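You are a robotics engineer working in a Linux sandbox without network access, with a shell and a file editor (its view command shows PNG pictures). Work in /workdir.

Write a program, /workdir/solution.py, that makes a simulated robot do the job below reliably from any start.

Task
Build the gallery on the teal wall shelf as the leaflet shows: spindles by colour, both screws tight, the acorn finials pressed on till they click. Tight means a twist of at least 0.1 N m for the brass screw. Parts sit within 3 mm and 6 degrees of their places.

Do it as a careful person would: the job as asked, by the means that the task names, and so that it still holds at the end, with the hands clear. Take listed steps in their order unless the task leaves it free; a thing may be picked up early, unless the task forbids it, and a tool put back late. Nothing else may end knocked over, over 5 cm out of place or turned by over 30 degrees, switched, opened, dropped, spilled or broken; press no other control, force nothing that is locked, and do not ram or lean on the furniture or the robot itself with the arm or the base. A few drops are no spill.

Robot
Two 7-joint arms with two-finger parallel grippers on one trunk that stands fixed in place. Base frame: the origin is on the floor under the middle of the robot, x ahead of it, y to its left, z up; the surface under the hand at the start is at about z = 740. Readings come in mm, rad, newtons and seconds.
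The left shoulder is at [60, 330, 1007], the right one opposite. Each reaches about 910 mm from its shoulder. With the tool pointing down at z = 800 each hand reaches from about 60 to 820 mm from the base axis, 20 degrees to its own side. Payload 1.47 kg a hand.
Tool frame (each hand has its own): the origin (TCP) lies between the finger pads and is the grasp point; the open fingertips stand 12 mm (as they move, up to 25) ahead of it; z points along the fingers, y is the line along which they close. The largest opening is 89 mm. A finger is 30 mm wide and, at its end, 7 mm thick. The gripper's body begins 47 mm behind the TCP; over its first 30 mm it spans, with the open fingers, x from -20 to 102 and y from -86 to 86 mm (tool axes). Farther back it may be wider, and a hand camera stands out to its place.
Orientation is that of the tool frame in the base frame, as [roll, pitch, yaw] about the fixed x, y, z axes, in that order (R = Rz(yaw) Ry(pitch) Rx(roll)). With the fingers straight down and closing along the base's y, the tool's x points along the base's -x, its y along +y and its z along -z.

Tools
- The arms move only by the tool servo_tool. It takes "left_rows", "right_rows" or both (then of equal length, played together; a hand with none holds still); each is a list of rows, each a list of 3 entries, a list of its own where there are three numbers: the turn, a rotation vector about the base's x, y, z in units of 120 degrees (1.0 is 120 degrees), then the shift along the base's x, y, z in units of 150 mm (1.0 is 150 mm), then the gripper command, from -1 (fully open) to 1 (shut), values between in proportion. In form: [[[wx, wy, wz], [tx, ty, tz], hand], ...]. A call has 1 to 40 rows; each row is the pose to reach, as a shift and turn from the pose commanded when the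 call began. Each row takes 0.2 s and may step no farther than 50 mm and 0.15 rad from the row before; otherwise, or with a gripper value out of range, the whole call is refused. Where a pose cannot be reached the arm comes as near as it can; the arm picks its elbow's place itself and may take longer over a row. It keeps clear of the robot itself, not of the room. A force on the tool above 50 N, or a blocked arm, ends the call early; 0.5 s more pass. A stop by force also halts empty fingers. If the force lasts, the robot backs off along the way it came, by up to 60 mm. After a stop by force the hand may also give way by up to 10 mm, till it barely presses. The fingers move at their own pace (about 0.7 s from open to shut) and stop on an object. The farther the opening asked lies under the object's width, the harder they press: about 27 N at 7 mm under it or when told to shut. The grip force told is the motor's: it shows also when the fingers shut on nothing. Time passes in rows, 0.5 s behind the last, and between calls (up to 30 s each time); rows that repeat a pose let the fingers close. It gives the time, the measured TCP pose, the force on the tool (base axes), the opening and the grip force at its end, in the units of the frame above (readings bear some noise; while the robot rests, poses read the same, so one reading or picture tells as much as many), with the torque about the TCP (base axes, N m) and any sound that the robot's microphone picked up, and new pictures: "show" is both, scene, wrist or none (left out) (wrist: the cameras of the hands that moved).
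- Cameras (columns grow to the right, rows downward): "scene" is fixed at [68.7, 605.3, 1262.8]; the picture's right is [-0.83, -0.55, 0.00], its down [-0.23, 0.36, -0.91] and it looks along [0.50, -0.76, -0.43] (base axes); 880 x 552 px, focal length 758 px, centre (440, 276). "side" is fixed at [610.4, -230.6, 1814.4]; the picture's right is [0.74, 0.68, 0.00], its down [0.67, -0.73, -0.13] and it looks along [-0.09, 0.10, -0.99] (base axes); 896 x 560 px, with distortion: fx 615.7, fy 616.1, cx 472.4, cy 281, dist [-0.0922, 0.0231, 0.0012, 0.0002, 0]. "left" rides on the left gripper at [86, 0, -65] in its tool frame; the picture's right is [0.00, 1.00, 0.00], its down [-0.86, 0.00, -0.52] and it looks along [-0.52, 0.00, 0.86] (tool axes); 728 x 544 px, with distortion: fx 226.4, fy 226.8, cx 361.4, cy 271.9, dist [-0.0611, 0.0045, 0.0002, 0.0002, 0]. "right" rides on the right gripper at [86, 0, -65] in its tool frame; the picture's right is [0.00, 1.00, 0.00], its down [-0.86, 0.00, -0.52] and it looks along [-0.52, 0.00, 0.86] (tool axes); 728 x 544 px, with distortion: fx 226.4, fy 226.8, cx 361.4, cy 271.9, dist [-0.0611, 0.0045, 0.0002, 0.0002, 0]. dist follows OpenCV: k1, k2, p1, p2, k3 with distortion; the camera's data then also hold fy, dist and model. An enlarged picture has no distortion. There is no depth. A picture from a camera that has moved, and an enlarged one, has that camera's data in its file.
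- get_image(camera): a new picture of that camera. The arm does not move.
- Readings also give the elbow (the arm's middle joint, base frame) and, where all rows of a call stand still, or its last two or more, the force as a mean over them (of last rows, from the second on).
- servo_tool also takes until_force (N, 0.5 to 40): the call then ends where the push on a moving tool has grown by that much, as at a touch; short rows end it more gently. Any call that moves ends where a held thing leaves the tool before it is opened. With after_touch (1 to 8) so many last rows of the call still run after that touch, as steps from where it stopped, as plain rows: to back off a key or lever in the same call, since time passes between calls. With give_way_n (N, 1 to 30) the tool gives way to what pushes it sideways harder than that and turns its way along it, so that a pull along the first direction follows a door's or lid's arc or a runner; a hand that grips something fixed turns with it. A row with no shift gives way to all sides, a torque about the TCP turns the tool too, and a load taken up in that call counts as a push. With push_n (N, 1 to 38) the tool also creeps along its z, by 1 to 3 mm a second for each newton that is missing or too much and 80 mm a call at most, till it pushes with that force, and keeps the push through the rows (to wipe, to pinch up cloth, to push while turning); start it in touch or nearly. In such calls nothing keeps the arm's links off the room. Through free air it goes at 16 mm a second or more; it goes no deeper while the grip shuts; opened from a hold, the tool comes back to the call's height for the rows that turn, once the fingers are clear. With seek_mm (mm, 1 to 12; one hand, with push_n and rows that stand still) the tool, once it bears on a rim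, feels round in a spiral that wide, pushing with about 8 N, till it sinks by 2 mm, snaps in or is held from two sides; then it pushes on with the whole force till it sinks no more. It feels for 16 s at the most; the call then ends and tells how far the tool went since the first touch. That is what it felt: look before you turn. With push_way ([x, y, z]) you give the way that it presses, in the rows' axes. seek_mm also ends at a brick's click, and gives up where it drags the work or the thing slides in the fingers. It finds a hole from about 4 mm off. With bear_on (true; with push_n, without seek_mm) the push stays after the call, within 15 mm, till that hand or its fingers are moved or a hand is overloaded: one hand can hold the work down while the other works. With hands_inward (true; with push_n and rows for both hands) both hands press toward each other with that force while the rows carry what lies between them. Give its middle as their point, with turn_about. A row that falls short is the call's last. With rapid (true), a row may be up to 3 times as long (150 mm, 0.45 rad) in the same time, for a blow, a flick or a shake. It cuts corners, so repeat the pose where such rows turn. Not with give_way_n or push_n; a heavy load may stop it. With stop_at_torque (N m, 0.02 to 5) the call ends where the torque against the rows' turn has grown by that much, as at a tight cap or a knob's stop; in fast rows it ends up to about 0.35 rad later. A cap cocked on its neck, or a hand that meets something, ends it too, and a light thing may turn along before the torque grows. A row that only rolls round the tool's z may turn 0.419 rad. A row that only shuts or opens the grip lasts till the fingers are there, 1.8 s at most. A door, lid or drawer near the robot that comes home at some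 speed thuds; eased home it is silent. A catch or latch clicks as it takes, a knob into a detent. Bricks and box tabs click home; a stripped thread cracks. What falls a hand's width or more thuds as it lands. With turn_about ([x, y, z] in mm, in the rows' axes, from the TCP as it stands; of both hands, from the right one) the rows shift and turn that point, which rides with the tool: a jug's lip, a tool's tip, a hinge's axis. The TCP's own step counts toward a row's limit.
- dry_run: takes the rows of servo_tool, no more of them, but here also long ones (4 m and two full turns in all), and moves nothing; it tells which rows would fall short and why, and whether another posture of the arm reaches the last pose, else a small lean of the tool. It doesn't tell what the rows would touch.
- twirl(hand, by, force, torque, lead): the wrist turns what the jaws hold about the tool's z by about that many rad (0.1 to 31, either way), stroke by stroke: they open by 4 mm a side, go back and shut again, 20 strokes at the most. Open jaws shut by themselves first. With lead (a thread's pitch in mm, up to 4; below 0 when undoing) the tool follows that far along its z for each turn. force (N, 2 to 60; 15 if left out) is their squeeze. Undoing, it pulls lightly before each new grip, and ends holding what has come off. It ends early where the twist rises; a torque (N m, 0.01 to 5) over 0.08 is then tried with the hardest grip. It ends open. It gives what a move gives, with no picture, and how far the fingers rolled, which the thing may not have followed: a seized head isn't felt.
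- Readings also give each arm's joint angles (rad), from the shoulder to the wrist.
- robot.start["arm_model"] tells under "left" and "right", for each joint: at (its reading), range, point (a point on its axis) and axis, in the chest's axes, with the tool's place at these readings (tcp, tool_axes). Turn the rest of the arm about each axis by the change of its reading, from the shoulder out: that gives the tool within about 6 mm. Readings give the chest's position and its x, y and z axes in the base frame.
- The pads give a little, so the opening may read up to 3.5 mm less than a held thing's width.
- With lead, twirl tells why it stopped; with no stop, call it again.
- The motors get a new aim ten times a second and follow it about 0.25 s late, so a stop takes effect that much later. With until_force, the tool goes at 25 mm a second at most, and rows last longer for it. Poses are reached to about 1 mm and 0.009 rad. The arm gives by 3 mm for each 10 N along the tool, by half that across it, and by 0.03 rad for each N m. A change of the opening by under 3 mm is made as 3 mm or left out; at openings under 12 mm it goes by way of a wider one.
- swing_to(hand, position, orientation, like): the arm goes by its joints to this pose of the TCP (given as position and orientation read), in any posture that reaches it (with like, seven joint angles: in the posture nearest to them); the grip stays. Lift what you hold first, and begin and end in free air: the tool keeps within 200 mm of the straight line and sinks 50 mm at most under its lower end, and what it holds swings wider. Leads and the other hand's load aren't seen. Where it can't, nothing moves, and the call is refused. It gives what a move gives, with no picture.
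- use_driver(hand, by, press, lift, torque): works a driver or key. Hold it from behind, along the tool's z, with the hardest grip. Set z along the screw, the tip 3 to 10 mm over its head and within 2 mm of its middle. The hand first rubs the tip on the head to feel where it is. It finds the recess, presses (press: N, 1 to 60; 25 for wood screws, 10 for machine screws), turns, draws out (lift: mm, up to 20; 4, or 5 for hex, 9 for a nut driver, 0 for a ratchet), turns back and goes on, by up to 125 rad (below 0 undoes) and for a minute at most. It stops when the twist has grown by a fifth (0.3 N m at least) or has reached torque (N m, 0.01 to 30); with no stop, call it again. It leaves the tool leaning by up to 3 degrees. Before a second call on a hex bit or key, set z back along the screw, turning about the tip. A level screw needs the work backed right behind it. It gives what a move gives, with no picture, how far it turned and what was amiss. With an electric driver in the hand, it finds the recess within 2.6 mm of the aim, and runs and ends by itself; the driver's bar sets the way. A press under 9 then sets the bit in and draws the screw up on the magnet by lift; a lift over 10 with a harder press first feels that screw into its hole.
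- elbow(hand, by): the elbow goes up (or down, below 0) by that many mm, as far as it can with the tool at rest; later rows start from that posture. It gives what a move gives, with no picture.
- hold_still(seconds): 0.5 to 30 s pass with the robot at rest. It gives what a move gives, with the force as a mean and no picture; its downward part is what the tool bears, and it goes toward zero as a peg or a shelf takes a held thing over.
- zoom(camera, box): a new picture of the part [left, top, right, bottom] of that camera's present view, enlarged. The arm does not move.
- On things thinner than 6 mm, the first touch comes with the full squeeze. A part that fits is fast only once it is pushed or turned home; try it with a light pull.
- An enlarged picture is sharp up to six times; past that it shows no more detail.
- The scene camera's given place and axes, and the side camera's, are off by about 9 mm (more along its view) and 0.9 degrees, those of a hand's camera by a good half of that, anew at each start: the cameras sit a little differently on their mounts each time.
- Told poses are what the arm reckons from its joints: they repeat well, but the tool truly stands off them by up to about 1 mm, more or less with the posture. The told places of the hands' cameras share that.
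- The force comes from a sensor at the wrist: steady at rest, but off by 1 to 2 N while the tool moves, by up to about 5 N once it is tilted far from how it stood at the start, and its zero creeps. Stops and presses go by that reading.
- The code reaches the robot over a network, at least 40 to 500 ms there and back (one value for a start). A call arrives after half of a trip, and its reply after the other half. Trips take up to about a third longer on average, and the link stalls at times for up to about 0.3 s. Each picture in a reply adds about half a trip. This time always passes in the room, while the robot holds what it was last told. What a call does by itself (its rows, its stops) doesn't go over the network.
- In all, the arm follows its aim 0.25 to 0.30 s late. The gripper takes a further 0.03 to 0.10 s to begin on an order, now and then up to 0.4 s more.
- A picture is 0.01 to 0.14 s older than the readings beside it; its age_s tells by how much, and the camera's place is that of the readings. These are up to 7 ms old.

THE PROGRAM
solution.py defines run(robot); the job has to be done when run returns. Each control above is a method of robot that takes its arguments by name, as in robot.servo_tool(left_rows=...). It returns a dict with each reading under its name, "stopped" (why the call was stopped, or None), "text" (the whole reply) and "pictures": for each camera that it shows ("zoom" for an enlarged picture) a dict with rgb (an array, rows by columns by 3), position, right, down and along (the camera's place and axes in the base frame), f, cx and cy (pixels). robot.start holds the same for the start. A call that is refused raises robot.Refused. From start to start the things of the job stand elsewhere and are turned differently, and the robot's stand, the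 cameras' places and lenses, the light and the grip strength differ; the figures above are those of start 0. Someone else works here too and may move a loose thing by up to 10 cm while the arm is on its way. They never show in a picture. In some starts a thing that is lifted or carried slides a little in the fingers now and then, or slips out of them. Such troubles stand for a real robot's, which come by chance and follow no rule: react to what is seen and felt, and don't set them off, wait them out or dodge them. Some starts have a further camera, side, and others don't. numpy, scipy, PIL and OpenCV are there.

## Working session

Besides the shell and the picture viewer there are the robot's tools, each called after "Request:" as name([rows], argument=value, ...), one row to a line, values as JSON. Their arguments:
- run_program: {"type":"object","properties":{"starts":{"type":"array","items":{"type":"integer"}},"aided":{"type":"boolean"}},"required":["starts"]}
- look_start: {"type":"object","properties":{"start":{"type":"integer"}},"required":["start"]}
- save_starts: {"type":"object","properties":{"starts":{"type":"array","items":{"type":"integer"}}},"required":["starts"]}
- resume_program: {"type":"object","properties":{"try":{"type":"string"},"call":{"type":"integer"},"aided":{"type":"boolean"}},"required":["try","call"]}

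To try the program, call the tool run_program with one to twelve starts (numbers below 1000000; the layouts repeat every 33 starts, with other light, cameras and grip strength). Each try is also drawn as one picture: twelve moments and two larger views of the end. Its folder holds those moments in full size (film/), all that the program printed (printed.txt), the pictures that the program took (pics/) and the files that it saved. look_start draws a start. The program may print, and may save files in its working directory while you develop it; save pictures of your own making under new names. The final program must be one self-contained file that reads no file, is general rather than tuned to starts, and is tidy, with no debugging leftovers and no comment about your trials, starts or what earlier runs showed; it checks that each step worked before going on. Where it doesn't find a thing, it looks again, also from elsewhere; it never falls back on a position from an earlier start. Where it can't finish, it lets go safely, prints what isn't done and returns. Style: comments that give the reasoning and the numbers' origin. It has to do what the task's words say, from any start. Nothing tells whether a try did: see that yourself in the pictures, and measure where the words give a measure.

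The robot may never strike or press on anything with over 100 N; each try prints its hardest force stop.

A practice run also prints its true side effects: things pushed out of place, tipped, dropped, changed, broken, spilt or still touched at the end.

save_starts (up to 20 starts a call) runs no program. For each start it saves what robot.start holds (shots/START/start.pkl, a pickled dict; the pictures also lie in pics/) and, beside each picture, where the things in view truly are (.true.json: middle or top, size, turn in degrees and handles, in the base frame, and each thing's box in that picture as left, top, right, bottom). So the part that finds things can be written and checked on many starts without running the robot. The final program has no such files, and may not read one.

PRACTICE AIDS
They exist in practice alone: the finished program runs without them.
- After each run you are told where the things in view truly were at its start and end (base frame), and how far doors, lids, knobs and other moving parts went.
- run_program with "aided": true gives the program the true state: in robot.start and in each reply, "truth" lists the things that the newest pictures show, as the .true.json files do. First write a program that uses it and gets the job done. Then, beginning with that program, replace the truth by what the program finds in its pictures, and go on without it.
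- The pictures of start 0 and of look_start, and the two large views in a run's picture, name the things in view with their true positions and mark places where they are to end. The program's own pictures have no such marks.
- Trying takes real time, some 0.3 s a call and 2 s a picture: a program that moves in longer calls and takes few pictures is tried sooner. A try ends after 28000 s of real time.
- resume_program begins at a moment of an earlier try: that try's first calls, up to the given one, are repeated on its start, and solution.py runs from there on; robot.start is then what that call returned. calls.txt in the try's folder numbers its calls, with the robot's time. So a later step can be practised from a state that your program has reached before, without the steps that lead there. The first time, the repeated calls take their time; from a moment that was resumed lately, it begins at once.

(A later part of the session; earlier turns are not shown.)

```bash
        count = int(max(np.linalg.norm(goal[:3, 3] - start[:3, 3]) / 40,
                        np.linalg.norm(turn_between(start, goal)) / 0.2)) + 2
        for share in np.linspace(0, 1, count)[1:]:
            options = self.postures(blend(start, goal, share))
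            if not len(options):
                return None
            # With the upper arm near upright, joints 1 and 3 can stand in for each other.
            change = options - q
            size = np.abs(change[:, [1, 3, 5, 6]]).sum(1) + np.abs(change[:, 0] + change[:, 2]) + 0.3 * np.abs(change[:, 2])
            if size.min() > 1.3:
                return None
            q = options[size.argmin()]
        return q

    def raised(self, pose, q, level):
        """The pose lifted to that level, drawn in toward the shoulder as far as reach demands."""
        if pose[2, 3] >= level:
            return pose, q
        inward = unit((self.shoulder - pose[:3, 3]) * (1, 1, 0))
        for draw in (0, 20, 45, 80):
            high = shifted(pose, (level - pose[2, 3]) * UP + draw * inward)
            q_high = self.follow(pose, high, q)
            if q_high is not None and (q_high[3] > STRETCHED + 0.25 or draw == 80):
                return high, q_high
        return None, None

    def swings(self, q_start, q_end):
        """Postures along a joint move, so close that swing_to's own limits leave each leg as it is."""
        path = np.array([self.forward(q)[0][:3, 3] for q in np.linspace(q_start, q_end, 9)])
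        bulge = np.linalg.norm(path - np.linspace(path[0], path[-1], 9), axis=1).max()
        if bulge < 120 and path[:, 2].min() > min(path[0, 2], path[-1, 2]) - 30:
            return [q_end]
        middle = (q_start + q_end) / 2
        return self.swings(q_start, middle) + self.swings(middle, q_end)

    def travel(self, goal, q_goal, solids, margin=14.0):
        """Goes to a pose in free air: straight if that is short and clear, else up, by the joints, and down."""
        start, q_start = self.aimed, self.joints
        if np.linalg.norm(turn_between(start, goal)) < 0.8 and np.linalg.norm(goal[:3, 3] - start[:3, 3]) < 200:
            q = self.follow(start, goal, q_start)
            if (q is not None and self.strain(q)[0] < self.strain(q_goal)[0] + 0.7
                    and self.line_is_clear(start, goal, solids, margin)):
                return self.move(goal)
        lowest = min(start[2, 3], goal[2, 3])
        for level in lowest + np.array([0, 25, 50, 80, 110, 150, 200, 260]):
            (up, q_up), (over, q_over) = self.raised(start, q_start, level), self.raised(goal, q_goal, level)
            if up is None or over is None:
                continue
            path = np.linspace(q_up, q_over, int(np.abs(q_over - q_up).max() / 0.05) + 3)
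            if (all(self.room(self.forward(q)[0], solids) > margin and self.link_room(q, solids) > 0 for q in path)
                    and self.line_is_clear(start, up, solids, 4) and self.line_is_clear(over, goal, solids, 4)):
                if up is not start:
                    self.move(up)
                for q in self.swings(q_up, q_over):
                    self.swing(self.forward(q)[0], q)
                if over is not goal:
                    self.move(goal)
                return None
        raise Trouble(f"no free way for the {self.name} hand")

    # ----- the camera

    def eye_pose(self, pose):
        return pose @ self.camera @ self.mount.correction

    def look(self, points):
        """An enlarged picture that takes in these points, as far as the camera's field allows."""
        local = apply(inverse(self.eye_pose(self.pose)), points)
        flat = np.clip(local[:, :2] / np.maximum(local[:, 2:], 1), -1.8, 1.8)
        square = (flat ** 2).sum(1, keepdims=True)
        k1, k2 = self.lens["dist"][:2] if self.lens.get("dist") is not None else (0, 0)
        pixels = flat * (1 + k1 * square + k2 * square ** 2) * self.lens["f"] + (self.lens["cx"], self.lens["cy"])
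        size = np.array(self.lens["rgb"].shape[1::-1], float)
        low, high = np.clip(pixels.min(0), 0, size), np.clip(pixels.max(0), 0, size)
        half = size / 2 * np.clip(((high - low) / size).max(), 1 / 6, 1)  # six times is the last sharp step
        middle = np.clip((low + high) / 2, half, size - half)
        reply = self.call("zoom", camera=self.name, box=np.r_[middle - half, middle + half].tolist())
        return View(reply["pictures"]["zoom"], self)

    def look_at(self, centre, radius):
        return self.look(centre + radius * np.vstack([self.eye_pose(self.pose)[:3, :2].T * s for s in (1, -1)]))

    def lookout(self, eye, target, solids, yaws=np.arange(24) * 15 * DEG, margin=15.0):
        """The easiest pose, and posture, that has the camera at `eye` and the target clear of the fingers."""
        options = []
        for yaw, off_axis in itertools.product(yaws, (12 * DEG, 0.0, 24 * DEG)):
            # The fingers come into the picture 10 degrees below its middle, so the target goes above that.
            along = unit(target - eye)
            right = unit(np.cross(along, -(rz(yaw) @ EX)) * -1)
            camera = frame(np.stack([right, np.cross(along, right), along], 1) @ turn(-off_axis * EX), eye)
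            pose = camera @ inverse(self.camera @ self.mount.correction)
            q, cost = self.posture(pose, self.joints, pull=0.35)
            if q is not None:
                options.append((cost + 2 * abs(off_axis - 12 * DEG), pose, q))
        for _, pose, q in sorted(options, key=lambda option: option[0]):
            if self.room(pose, solids) > margin and self.link_room(q, solids) > 0:
                return pose, q
        return None, None

    def look_from_above(self, target, height, solids, **options):
        """Brings the camera over the target, or as nearly so as the arm can."""
        inward = unit((self.shoulder - target) * (1, 1, 0))
        for lean, rise in itertools.product((0, 0.15, 0.3, 0.5), (1, 1.3)):
            pose, q = self.lookout(target + rise * height * (UP + lean * inward), target, solids, **options)
            if pose is not None:
                return self.travel(pose, q, solids)
        raise Trouble(f"the {self.name} camera cannot get over that place")

    def park(self, solids):
        """Out to its own side, clear of the other arm and of the work."""
        pose = frame(tool_axes(self.side * 60 * DEG), self.shoulder + (230, self.side * 290, 20))
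        if np.linalg.norm(self.pose[:3, 3] - pose[:3, 3]) > 30:
            self.travel(pose, self.posture(pose)[0], solids)
E
cat > src/e_calib.py <<'E'


# ---------------------------------------------------------------------------------------------
# Finding the shelf and calibrating on it
# ---------------------------------------------------------------------------------------------

TABLE_GUESS = 740.0  # the height given for the work surface, used until the shelf has been touched
BOARD_THICKNESS = 9.0


def unknown_ground(top=TABLE_GUESS + 120):
    """Stands in for the table and all that is on it while nothing has been seen yet."""
    return box((250, 1500), (-1500, 1500), (top - 200, top))


def is_teal(lab):
    return (lab[..., 1] < -12) & (lab[..., 2] < 8) & (lab[..., 2] > 1.6 * lab[..., 1])


def find_shelf(view):
    """A first pose of the shelf: the largest teal patch, then the best place for its edges there."""
    height = TABLE_GUESS + BOARD_THICKNESS + SHELF_HEIGHT
    plan = Plan(view, (view.eye[0] + 100, view.eye[1], height), 500, 4)
    patches = blobs(is_teal(plan.lab) & view.shows(plan.grid))
    if not patches or len(patches[0]) * plan.step ** 2 < 15000:  # its top face is 35000 square mm
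        return None
    (x, y), (a, b), angle = cv2.minAreaRect(plan.grid[tuple(patches[0].T)][:, :2].astype(np.float32))
    plan = Plan(view, (x, y, height), 290, 1.5)
    guesses = [frame(rz(angle * DEG + (a > b) * np.pi / 2 + flip + twist), (x, y, height)) @ frame(origin=(-32, 0, 0))
               for flip in (0, np.pi) for twist in np.arange(-6, 6.1, 1) * DEG]
    score, pose = max((plan.slide(SHELF, guess, 60, pieces=200) for guess in guesses), key=lambda found: found[0])
    return pose if score > 0.25 else None


def leaning_pose(arm, tip, back, solids):
    """The most upright pose, and its posture, whose z axis points at `tip` from `back` mm away."""
    yaw = azimuth(tip - arm.shoulder)
    for tilt in np.arange(0, 41, 5) * DEG:
        axes = tool_axes(yaw, tilt)
        pose = frame(axes, tip - back * axes[:, 2])
        q, _ = arm.posture(pose)
        if q is not None and q[3] > STRETCHED + 0.3 and arm.link_room(q, solids) > 0:
            return pose, q
    raise Trouble(f"the shelf is out of the {arm.name} hand's reach")


def fingertip_height(pose, opening):
    """The height of the fingers' lowest point."""
    sideways = (FINGER_HALF_WIDTH - FINGER_CORNER) * abs(pose[2, 0]) + (opening / 2 + 7) * abs(pose[2, 1])
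    return pose[2, 3] + (finger_tip(opening) - FINGER_CORNER) * pose[2, 2] - FINGER_CORNER - sideways


def solve_mount(views, shelf):
    """Fits the camera's correction and the shelf's place to views that differ by a roll of the hand.

    The shelf's height stays as it is given, which settles the camera's place along the tool.
    """
    mount = views[0].mount
    spread = np.array([6, 6, 6, 0.015, 0.015, 0.015, 20, 20, 0.05])
    start, state, pivot = shelf, np.zeros(9), shelf[:3, 3]
    mount.correction = np.eye(4)

    def advance(rows):
        nonlocal state, shelf
        state = state + robust_step(*map(np.concatenate, zip(*rows)), state)
        x = state * spread
        mount.correction = frame(turn(x[3:6]), x[:3])
        shelf = shifted(turned(start, x[8] * UP, pivot), np.r_[x[6:8], 0])

    def jacobian(view, points, slope):
        axes = view.pose[:3, :3]
        return spread * np.hstack([-slope @ axes, -np.cross(points - view.eye, slope) @ axes, slope[:, :2],
                                   np.cross(points - shelf[:3, 3], slope)[:, 2:]])

    # Each view is first fitted on its own, which tells where its edges are to within a pixel or so.
    seen = []
    for view in views:
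        plan = Plan(view, pivot, 270, 1.2)
        guesses = [turned(shelf, twist * UP, pivot) @ frame(origin=(0, 0, lift))
                   for twist in np.arange(-3, 3.1, 1) * DEG for lift in (-7, 0, 7)]
        _, pose = max((plan.slide(SHELF, guess, 35, pieces=200) for guess in guesses), key=lambda found: found[0])
        for reach in (4, 2):
            pose = fit(SHELF, pose, [view], (10, 10, 10, 0.03, 0.03, 0.03), reach)
        if agreement(SHELF, pose, [view])[0] > 0.6:
            points = view.outline(SHELF, pose)[0][::5]
            seen.append((view, apply(inverse(pose), points), view.project(points)))
    if len(seen) < 3:
        raise Trouble("the shelf was not seen well enough to calibrate on it")
    for tolerance in (200, 30, 5):
        rows = []
        for (view, local, pixels), axis in itertools.product(seen, (0, 1)):
            points = apply(shelf, local)
            now = view.project(points)[:, axis]
            slope = np.stack([(view.project(points + 0.01 * e)[:, axis] - now) * 100 for e in np.eye(3)], 1)
            rows.append((jacobian(view, points, slope), pixels[:, axis] - now, np.ones(len(now)),
                         np.full(len(now), tolerance)))
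        advance(rows)
    for reach in (1.5, 1, 0.7, 0.7):
        rows = []
        for view, _, _ in seen:
            points, tangents = view.outline(SHELF, shelf)
            slope, offsets, contrast, length = view.match(points, tangents, reach)
            rows.append((jacobian(view, points, slope), offsets, edge_weights(contrast, length), np.ones(len(points))))
        advance(rows)
    if agreement(SHELF, shelf, [view for view, _, _ in seen], tolerance=0.6)[0] < 0.6:
        raise Trouble("the calibration does not fit its own pictures")
    return shelf


def calibrate(arm, shelf):
    """Calibrates a hand's camera on the shelf and gives the shelf's pose as this arm reckons it.

    Rolling the last joint alone swings the camera round the tool's axis and leaves the rest of the
    arm, and so its error, as it is. A touch with the fingertips adds the height.
    """
    ground = unknown_ground(shelf[2, 3] + 75)
    nearer_end = np.sign((arm.shoulder - shelf[:3, 3]) @ shelf[:3, 1])
    _, q = leaning_pose(arm, apply(shelf, (10, 66 * nearer_end, 0)), 150, ground)
    rolls, views = [-2.3, -0.77, 0.77, 2.3], []
    for roll in rolls[::1 if arm.joints[6] < 0 else -1]:
        q = np.r_[q[:6], roll]
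        pose = arm.forward(q)[0]
        arm.swing(pose, q) if views else arm.travel(pose, q, ground, margin=5)
        views.append(arm.look(apply(shelf, SHELF.points * (1.3, 1.15, 1))))
    shelf = solve_mount(views, shelf)

    # Between the holes and the backboard the top face is flat, and no loose part can stand there.
    arm.set_grip(20)
    pose, q = leaning_pose(arm, apply(shelf, (28, 66 * nearer_end, 0)), 25, Solids())
    pose = shifted(pose, (shelf[2, 3] - fingertip_height(pose, 20)) * UP)
    high, q = arm.raised(pose, q, pose[2, 3] + 110)
    arm.travel(high, q, ground, margin=5)
    arm.move(shifted(pose, 14 * UP))
    if not arm.line(shifted(pose, -14 * UP), 3, until_force=3):
        raise Trouble("the fingertips did not find the shelf's top")
    shelf = shifted(shelf, (fingertip_height(arm.pose, arm.opening) - shelf[2, 3]) * UP)
    arm.grip = FULL_OPENING
    arm.move(high)
    return solve_mount(views, shelf)
E
cat > build.py <<'E'
import sys,glob
src=''.join(open(f).read() for f in sorted(glob.glob('/workdir/src/*.py')))
open('/workdir/lib.py','w').write(src)
for f in sys.argv[1:]: src+='\n\n'+open(f).read()
compile(src,'solution.py','exec')
open('/workdir/solution.py','w').write(src)
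E
cat > dev/hooks.py <<'E'
import pickle as _pk, time as _time
_LOG=open('log.txt','w',buffering=1);_N=[0];_CALLS=[0];_ROBOT=[None];_T=[0.];_TRUTH=[None]
np.set_printoptions(precision=2,suppress=True,linewidth=200)
def log(*a): print(f'[{_CALLS[0]:3d} {_T[0]:6.1f}]',*a,file=_LOG)
_vi=View.__init__
def _view_init(self,picture,arm):
    _vi(self,picture,arm);self.n=_N[0];_N[0]+=1
    pic={k:v for k,v in picture.items() if k!='rgb'}
    _pk.dump(dict(jpg=cv2.imencode('.webp',picture['rgb'],[cv2.IMWRITE_WEBP_QUALITY,101])[1],pic=pic,name=arm.name,tool=arm.told_pose,opening=arm.opening,correction=arm.mount.correction,offset=arm.mount.offset,truth=arm.reading.get('truth'),call=_CALLS[0]),open(f'v{self.n:03d}.pkl','wb'))
    log('view',self.n,arm.name,'f',round(self.f))
View.__init__=_view_init
_call=Arm.call
def _logged_call(self,control,**a):
    _CALLS[0]+=1;c0=_time.process_time()
    try: r=_call(self,control,**a)
    except Trouble as e:
        log('  REFUSED',control,e);raise
    _T[0]=r['t'];_TRUTH[0]=r.get('truth',_TRUTH[0])
    if control!='zoom':
        R=self.told_pose
        rows=a.get(self.name+'_rows')
        extra=[l for l in r['text'].split('\n') if not l.startswith(('t:','left_','right_','chest','left joints','right joints','stopped'))]
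        log('  ',self.name[0],control,len(rows) if rows else '',{k:v for k,v in a.items() if k not in('hand','position','orientation','like','left_rows','right_rows')} or '','p',self.pose[:3,3].round(1),'yaw %.0f tilt %.0f'%(azimuth(np.cross(R[:3,1],-UP))/DEG,np.arctan2(R[2,0],-R[2,2])/DEG),'w',self.opening,self.value('grasp_force'),'F',self.value('wrist_force'),'T',self.value('ft_torque'),'q',self.joints,(r['stopped'] or '')[:90],extra or '')
    return r
Arm.call=_logged_call
E
cat > dev/survey.py <<'E'
def run(robot):
    arms=[Arm(robot,n) for n in('left','right')];left,right=arms
    ground=unknown_ground()
    left.park(ground)
    right.look_from_above(np.array([520,-80,770.]),370,ground,yaws=np.array([-20,0,20,160,180,200])*DEG)
    view=right.look_at(np.array([560,-80,770.]),420)
    shelf=find_shelf(view);log('shelf',shelf[:3,3],azimuth(shelf[:3,0]))
    tiles=lambda ys:[(x,y) for i,y in enumerate(ys) for x in ((-110,90) if i%2==0 else (90,-110))]
    for arm,ys in((right,(-70,-340)),(left,(70,340))):
        shelf=calibrate(arm,shelf);log('CAL',arm.name,shelf[:3,3],azimuth(shelf[:3,0]),arm.mount.correction[:3,3],turn_between(np.eye(4),arm.mount.correction)*1e3)
        for x,y in tiles(ys):
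            c=apply(shelf,(x,y,-20));arm.look_from_above(c,340,ground,yaws=np.array([-20,0,20,160,180,200])*DEG);arm.look_at(c,175)
        _pk.dump(shelf,open(f'shelf_{arm.name}.pkl','wb'))
        arm.park(ground)
E
python3 build.py dev/hooks.py dev/survey.py; cat > dev/ld.py <<'E'
import pickle,glob,types,cv2,numpy as np
import lib
from lib import *
np.set_printoptions(precision=2,suppress=True,linewidth=200)
def load(run,n):
    d=pickle.load(open(f'/workdir/runs/{run}/v{n:03d}.pkl','rb'))
    m=Mount();m.correction,m.offset=d['correction'],d['offset']
    arm=types.SimpleNamespace(mount=m,told_pose=d['tool'],opening=d['opening'])
    v=View(dict(d['pic'],rgb=cv2.imdecode(d['jpg'],1)),arm);v.truth=d['truth'];v.name=d['name'];v.n=n
    return v
def draw(v,items,im=None):
    im=v.rgb.copy() if im is None else im
    for it in items:
        shape,pose=it[:2];col=it[2] if len(it)>2 else (255,0,0)
        P,T=v.outline(shape,pose)
        for a,b in zip(v.project(P-T*.3),v.project(P+T*.3)): cv2.line(im,tuple((a*16).astype(int).tolist()),tuple((b*16).astype(int).tolist()),col,1,cv2.LINE_AA,4)
    return im
E
cat > /tmp/t.py <<'E'
import pickle,types,time
from dev.ld import *
s=pickle.load(open('shots/0/start.pkl','rb'));robot=types.SimpleNamespace(start=s)
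for n in('left','right'):
    a=Arm(robot,n);print(a.forward(a.joints)[0][:3,3],a.pose[:3,3],a.posture(a.pose),a.camera)
    t=time.time();p,q=a.lookout(np.array([520,-80,1140.]),np.array([520,-80,770.]),unknown_ground(),yaws=np.array([0.]));print(p,q,time.time()-t)
print(len(hand_points(20)[0]),[len(s.edges) for s in (SHELF,POST,FERRULE,SPINDLE,RAIL,SCREW,FINIAL)])
E
python3 /tmp/t.py
```

```text
[ 385.04   70.69 1081.05] [ 385.3   70.9 1080.9] (array([ 0.55, -0.21,  0.11,  1.94,  0.02,  1.41, -2.49]), 0.07030751430659399) [[ -0.    -0.86  -0.52  86.3 ]
 [  1.    -0.    -0.     0.42]
 [  0.    -0.52   0.86 -64.9 ]
 [  0.     0.     0.     1.  ]]
[[   0.94    0.      0.33  459.74]
 [   0.     -1.     -0.    -79.78]
 [   0.33    0.     -0.94 1050.4 ]
 [   0.      0.      0.      1.  ]] [ 0.87  0.14  0.02  1.7  -0.29  1.1   1.  ] 0.0036971569061279297
[ 382.39 -260.2  1094.02] [ 382.7 -259.7 1094.1] (array([ 0.8 , -0.56, -0.42,  2.14, -0.22,  1.53, -2.69]), 0.30800790191177685) [[ -0.    -0.86  -0.52  87.7 ]
 [  1.     0.    -0.    -0.42]
 [  0.    -0.52   0.86 -65.2 ]
 [  0.     0.     0.     1.  ]]
[[   0.94    0.      0.33  458.51]
 [   0.     -1.     -0.    -80.75]
 [   0.33    0.     -0.94 1049.66]
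 [   0.      0.      0.      1.  ]] [ 0.62 -0.24  0.02  2.14 -0.23  0.98  0.74] 0.0020720958709716797
1574 [481, 428, 488, 3360, 592, 1080, 1304]
```

```bash
cd /workdir && ls && wc -l src/*.py dev/*.py && cat build.py
```

```text
build.py
dev
exp
lib.py
mont.py
ortho.py
pics
runs
shots
solution.py
src
start0
tr.py
   86 src/a_head.py
  219 src/b_shapes.py
  212 src/c_vision.py
  338 src/d_arm.py
  139 src/e_calib.py
   25 dev/hooks.py
   17 dev/ld.py
   14 dev/survey.py
 1050 total
import sys,glob
src=''.join(open(f).read() for f in sorted(glob.glob('/workdir/src/*.py')))
open('/workdir/lib.py','w').write(src)
for f in sys.argv[1:]: src+='\n\n'+open(f).read()
compile(src,'solution.py','exec')
open('/workdir/solution.py','w').write(src)
```

```bash
cd /workdir && cat src/a_head.py src/b_shapes.py
```

```text
"""Builds the gallery on the teal shelf in the order of the leaflet.

Posts, ferrules, spindles (blue, orange, yellow, orange, blue), rail, screws, finials.

Everything is found with the two hand cameras, by laying the edges of a measured model of each
part over the pictures. The shelf is also the target on which both cameras are calibrated. For each
part a planner picks a hand and a grip that fit at both ends of the move; the part is measured again
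just before it is gripped, and once more in the hand together with its seat, so that neither a moved
part nor a slide in the fingers nor the arm's own error ends up in the result.

Lengths are in mm, angles in rad unless they say otherwise, poses are 4 x 4 matrices.
"""
import itertools

import cv2
import numpy as np
from scipy.spatial.transform import Rotation

EX, EY, UP = np.eye(3)
DEG = np.pi / 180


class Trouble(Exception):
    """A step did not work out; whoever asked for it looks again and may try anew."""


def unit(v):
    return v / (np.linalg.norm(v, axis=-1, keepdims=True) + 1e-12)


def rz(a):
    c, s, o = np.cos(a), np.sin(a), np.zeros(np.shape(a))
    return np.stack([c, -s, o, s, c, o, o, o, o + 1], -1).reshape(np.shape(a) + (3, 3))


def ry(a):
    c, s, o = np.cos(a), np.sin(a), np.zeros(np.shape(a))
    return np.stack([c, o, s, o, o + 1, o, -s, o, c], -1).reshape(np.shape(a) + (3, 3))


def turn(vector):
    return Rotation.from_rotvec(vector).as_matrix()


def turn_between(a, b):
    """The rotation vector, in base axes, that takes pose a's orientation to pose b's."""
    return Rotation.from_matrix(b[:3, :3] @ a[:3, :3].T).as_rotvec()


def frame(rotation=np.eye(3), origin=(0, 0, 0)):
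    pose = np.eye(4)
    pose[:3, :3], pose[:3, 3] = rotation, origin
    return pose


def apply(pose, points):
    return np.asarray(points, float) @ pose[:3, :3].T + pose[:3, 3]


def shifted(pose, shift):
    return frame(pose[:3, :3], pose[:3, 3] + shift)


def turned(pose, vector, pivot):
    rotation = turn(vector)
    return frame(rotation, pivot - rotation @ pivot) @ pose


def blend(a, b, share):
    return frame(turn(share * turn_between(a, b)) @ a[:3, :3], a[:3, 3] + share * (b[:3, 3] - a[:3, 3]))


def angle_between(a, b):
    return float(np.arccos(np.clip(unit(a) @ unit(b), -1, 1)))


def azimuth(v):
    return float(np.arctan2(v[1], v[0]))


def tool_axes(yaw, tilt=0.0):
    """Fingers down, the camera side toward `yaw`; a tilt above 0 lifts the camera side."""
    return rz(yaw) @ ry(-tilt) @ np.diag([1.0, -1, -1])


inverse = np.linalg.inv


# ---------------------------------------------------------------------------------------------
# Shapes: coarse solids to keep clear of, and exact edges to lay over pictures
# ---------------------------------------------------------------------------------------------

class Solids:
    """A set of boxes and upright drums, each with a pose and half sizes."""

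    def __init__(self, poses=np.zeros((0, 4, 4)), halves=np.zeros((0, 3)), drums=np.zeros(0, bool)):
        self.poses, self.halves, self.drums = poses, halves, drums

    def __add__(self, other):
        return Solids(np.concatenate([self.poses, other.poses]), np.concatenate([self.halves, other.halves]),
                      np.concatenate([self.drums, other.drums]))

    def moved(self, pose):
        return Solids(pose @ self.poses, self.halves, self.drums)

    def grown(self, margin):
        return Solids(self.poses, self.halves + margin, self.drums)

    def local(self, points):
        return (points[None] - self.poses[:, None, :3, 3]) @ self.poses[:, :3, :3]

    def distances(self, points):
        """Signed distance of each point (columns) from each solid (rows)."""
        q = np.abs(self.local(points))
        q[self.drums, :, 0] = np.hypot(q[self.drums, :, 0], q[self.drums, :, 1])
        q[self.drums, :, 1] = 0
        q -= self.halves[:, None]
        return np.sqrt((np.maximum(q, 0) ** 2).sum(2)) + np.minimum(q.max(2), 0)

    def distance(self, points):
        return self.distances(points).min(0, initial=1e4)

    def near(self, point, radius):
        keep = self.distances(point[None])[:, 0] < radius
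        return Solids(self.poses[keep], self.halves[keep], self.drums[keep])

    def hide(self, points, eye):
        """Which points cannot be seen from the eye. Drums count as their boxes."""
        start = self.local(points)
        way = self.local(eye[None]) - start
        way[np.abs(way) < 1e-9] = 1e-9
        a, b = (-self.halves[:, None] - start) / way, (self.halves[:, None] - start) / way
        enter, leave = np.minimum(a, b).max(2), np.maximum(a, b).min(2)
        return ((enter < leave) & (leave > 0) & (enter < 1)).any(0)

    def skin(self, step):
        """Points all over the boxes' faces, at most `step` apart."""
        points = []
        for pose, half in zip(self.poses, self.halves):
            grid = np.stack(np.meshgrid(*[np.linspace(-h, h, int(np.ceil(2 * h / step)) + 1) for h in half]), -1)
            grid = grid.reshape(-1, 3)
            points.append(apply(pose, grid[(np.abs(grid) > half - 1e-6).any(1)]))
        return np.concatenate(points)


def box(x, y, z):
    low, high = np.array([x, y, z], float).T
    return Solids(frame(origin=(low + high) / 2)[None], np.abs(high - low)[None] / 2, np.array([False]))


def drum(radius, z):
    return Solids(frame(origin=(0, 0, np.mean(z)))[None], np.array([[radius, radius, (z[1] - z[0]) / 2]]),
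                  np.array([True]))


def bar(start, end, half_width, half_thickness):
    """A box between two points of the y-z plane, `half_width` to each side along x."""
    start, end = np.array([0, *start], float), np.array([0, *end], float)
    along = unit(end - start)
    pose = frame(np.stack([EX, np.cross(along, EX), along], 1), (start + end) / 2)
    return Solids(pose[None], np.array([[half_width, half_thickness, np.linalg.norm(end - start) / 2]]),
                  np.array([False]))


def edges(points, tangents, normal_a, normal_b, sharp):
    """Short pieces of edge, one a row: middle, direction times length, both faces' normals, sharp or not."""
    columns = [np.broadcast_to(c, np.shape(points)) for c in (points, tangents, normal_a, normal_b)]
    return np.hstack(columns + [np.full((len(points), 1), float(sharp))])


def line_edges(start, end, normal_a, normal_b, step=1.5):
    start, end = np.array(start, float), np.array(end, float)
    count = max(1, round(np.linalg.norm(end - start) / step))
    points = start + (np.arange(count)[:, None] + 0.5) / count * (end - start)
    return edges(points, (end - start) / count, normal_a, normal_b, True)


def box_edges(x, y, z, step=1.5):
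    bounds, found = np.array([x, y, z], float), []
    for along, i, j in itertools.product(range(3), (0, 1), (0, 1)):
        a, b = (along + 1) % 3, (along + 2) % 3
        start, end = bounds[:, 0].copy(), bounds[:, 1].copy()
        start[a] = end[a] = bounds[a, i]
        start[b] = end[b] = bounds[b, j]
        found.append(line_edges(start, end, np.eye(3)[a] * (2 * i - 1), np.eye(3)[b] * (2 * j - 1), step))
    return np.vstack(found)


def rim_edges(centre, radius, facing=UP, count=24):
    """The rim of a round hole in a face that looks up or down."""
    ring = rz(np.arange(count) * 2 * np.pi / count)
    return edges(centre + ring[:, :, 0] * radius, ring[:, :, 1] * radius * 2 * np.pi / count, facing, facing, True)


def square_rim_edges(centre, half):
    corners = centre + half * np.array([[1, 1, 0], [-1, 1, 0], [-1, -1, 0], [1, -1, 0]])
    return np.vstack([line_edges(corners[i - 1], corners[i], UP, UP) for i in range(4)])


def turned_edges(profile, count=40):
    """Edges of a turned part, from its (radius, height) profile that runs from the foot to the top."""
    pitch = 2 * np.pi / count
    profile = np.array([(0, profile[0][1]), *profile, (0, profile[-1][1])], float)
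    ways = np.diff(profile, axis=0)
    normals = unit(np.stack([ways[:, 1], 0 * ways[:, 1], -ways[:, 0]], 1))
    ring, before, after = (rz((np.arange(count) + k) * pitch) for k in (0, -0.5, 0.5))
    found = []
    for i in range(1, len(profile) - 1):
        radius, height = profile[i]
        found.append(edges(after @ [radius, 0, height], after[:, :, 1] * radius * pitch, after @ normals[i - 1],
                           after @ normals[i], angle_between(normals[i - 1], normals[i]) > 55 * DEG))
        pieces = max(1, round(np.hypot(*ways[i]) / 1.5)) if i < len(profile) - 2 else 0
        for k in range(pieces):
            radius, height = profile[i] + (k + 0.5) / pieces * ways[i]
            found.append(edges(ring @ [radius, 0, height], ring @ [ways[i, 0], 0, ways[i, 1]] / pieces,
                               before @ normals[i], after @ normals[i], False))
    return np.vstack(found)


class Shape:
    """A thing's geometry in its own frame. A turned part has a profile about its z axis."""

    def __init__(self, solids, *edge_sets, profile=None):
        self.solids = solids
        self.profile = None if profile is None else np.array(profile, float)
        self.edges = np.vstack(edge_sets + (() if profile is None else (turned_edges(profile),)))
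        self.low, self.high = self.edges[:, :3].min(0), self.edges[:, :3].max(0)
        self.middle = (self.low + self.high) / 2
        self.radius = float(np.linalg.norm(self.high - self.low) / 2)
        self.points = self.edges[np.unique(np.round(self.edges[:, :3] / 3), axis=0, return_index=True)[1], :3]

    def edges_seen_from(self, eye):
        """Points and tangents of the outline and of the sharp edges; the eye is in the shape's frame."""
        sight = unit(eye - self.edges[:, :3])
        a, b = (self.edges[:, 6:9] * sight).sum(1), (self.edges[:, 9:12] * sight).sum(1)
        keep = (a * b < 0) | ((self.edges[:, 12] > 0) & (np.maximum(a, b) > 0.1))
        points, tangents, sight = self.edges[keep, :3], self.edges[keep, 3:6], sight[keep]
        if self.profile is None:
            hidden = self.solids.grown(-0.3).hide(points + sight, eye)
        else:
            ray = points[:, None] + sight[:, None] * np.geomspace(1.5, 2 * self.radius, 24)[:, None]
            radius = np.interp(ray[..., 2], self.profile[:, 1], self.profile[:, 0], left=0, right=0)
            hidden = (np.hypot(ray[..., 0], ray[..., 1]) < radius - 0.25).any(1)
        return points[~hidden], tangents[~hidden]


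# All sizes were measured in calibrated close-ups. A part's origin is the middle of its foot and its
# z axis points up once it is built in. The shelf's origin is the middle hole in its top face, with
# x toward the backboard and y along the row of holes.
PITCH, POST_Y = 44.0, 135.0
SHELF_HEIGHT, RECESS, TENON, POST_LENGTH, RAIL_HEIGHT = 20.0, 3.0, 15.0, 85.0, 16.0
FERRULE_HEIGHT, SPINDLE_PIN, SHANK, SCREW_LENGTH = 14.0, 25.0, 22.0, 27.0

SHELF = Shape(
    sum((box((76, 87), (-y, y), (0, z)) for y, z in ((160, 37), (135, 45), (110, 52), (80, 59), (45, 65))),
        box((-23, 87), (-160, 160), (-SHELF_HEIGHT, 0))),
    *(rim_edges((0, i * PITCH, 0), 11.53, count=32) for i in range(-2, 3)),
    *(rim_edges((0, i * PITCH, -RECESS), 4.7, count=16) for i in range(-2, 3)),
    *(square_rim_edges((0, y, 0), 6.75) for y in (-POST_Y, POST_Y)),
    *(line_edges((-23, y, 0), (70, y, 0), UP, UP, 3) for y in (-160, 160)),
    line_edges((-23, -160, 0), (-23, 160, 0), UP, UP, 3))
POST = Shape(
    box((-11, 11), (-11, 11), (TENON, POST_LENGTH)) + box((-6.5, 6.5), (-6.5, 6.5), (0, TENON)),
    box_edges((-10.85, 10.85), (-10.85, 10.85), (TENON + 0.15, POST_LENGTH - 0.15)),
    box_edges((-6.4, 6.4), (-6.4, 6.4), (0.1, TENON + 2)), rim_edges((0, 0, POST_LENGTH), 3.2, count=16))
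FERRULE = Shape(
    drum(11, (0, FERRULE_HEIGHT)), rim_edges((0, 0, FERRULE_HEIGHT), 5.3), rim_edges((0, 0, 0), 5.3, -UP),
    profile=[(11, 0), (11, FERRULE_HEIGHT)])
SPINDLE = Shape(
    drum(4.5, (0, 91)) + drum(9, (SPINDLE_PIN, 62)) + drum(7, (62, 85)),
    profile=[(3.5, 0), (4.45, 1), (4.45, 25), (8.5, 25.01), (8.5, 29), (5.5, 33), (9, 44), (9, 50), (8.4, 56),
             (5, 71), (7, 75.5), (5, 79.5), (7, 82.5), (7, 84.5), (4, 84.51), (4, 88), (2, 91)])
RAIL = Shape(
    box((-12, 12), (-152, 152), (0, RAIL_HEIGHT)), box_edges((-12, 12), (-152, 152), (0, RAIL_HEIGHT), 2.5),
    *(rim_edges((0, y, RAIL_HEIGHT), 3.3, count=20) for y in (-POST_Y, POST_Y)))
SCREW = Shape(
    drum(3, (0, SHANK)) + drum(5.7, (SHANK, SCREW_LENGTH)),
    profile=[(2.1, 0), (2.9, 1.2), (2.9, SHANK), (5.7, SHANK + 0.01), (5.7, 25.3), (4.2, SCREW_LENGTH)])
FINIAL = Shape(
    drum(11, (0, 9)) + drum(9.8, (9, 25)) + drum(5, (25, 29)), rim_edges((0, 0, 0), 6.6, -UP),
    profile=[(11, 0), (11, 8.7), (6.9, 11), (9.3, 15), (9.8, 17), (9.3, 19), (6.6, 24.8), (4.2, 27.2), (0.8, 29)])


def finger_tip(opening):
    """How far the fingertips stand ahead of the TCP: they swing on 55 mm links (checked by touch)."""
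    return np.sqrt(55.0 ** 2 - (opening / 2 - 8.5) ** 2) - 30.0


FINGER_HALF_WIDTH, FINGER_CORNER, PAD_LENGTH = 16.0, 3.0, 40.0
HAND_BODY = (box((-21, 24), (-50, 50), (-75, -46)) + box((-32, 34), (-52, 52), (-140, -75))
             + box((-53, -32), (-20, 20), (-124, -84)) + box((-42, 42), (-42, 42), (-215, -140))
             + box((-14, 14), (-14, 14), (-14, 14)).moved(frame(ry(-31 * DEG), (94, 0, -79)))
             + box((-30, 30), (-6, 6), (-6, 6)).moved(frame(ry(-33 * DEG), (60, 0, -108))))


def finger_solids(opening):
    """Both fingers in the tool frame: their plates, and what carries the plates."""
    tip, half = finger_tip(opening), opening / 2
    corner = (np.interp(opening, (10, 40, 89), (53, 66, 82)), np.interp(opening, (10, 40, 89), (-44, -51, -69)))
    plate = box((-FINGER_HALF_WIDTH, FINGER_HALF_WIDTH), (half, half + 7), (tip - 41, tip))
    links = (box((-8.5, 8.5), (half + 7, half + 13.5), (tip - 42, tip - 8.5))
             + box((-14, 14), (half + 2, half + 18), (tip - 70, tip - 41))
             + bar((half + 11, tip - 47), corner, 7.5, 7) + bar(corner, (42, -80), 7.5, 7))
    flip = frame(rz(np.pi))
    return plate + plate.moved(flip), links + links.moved(flip)
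```

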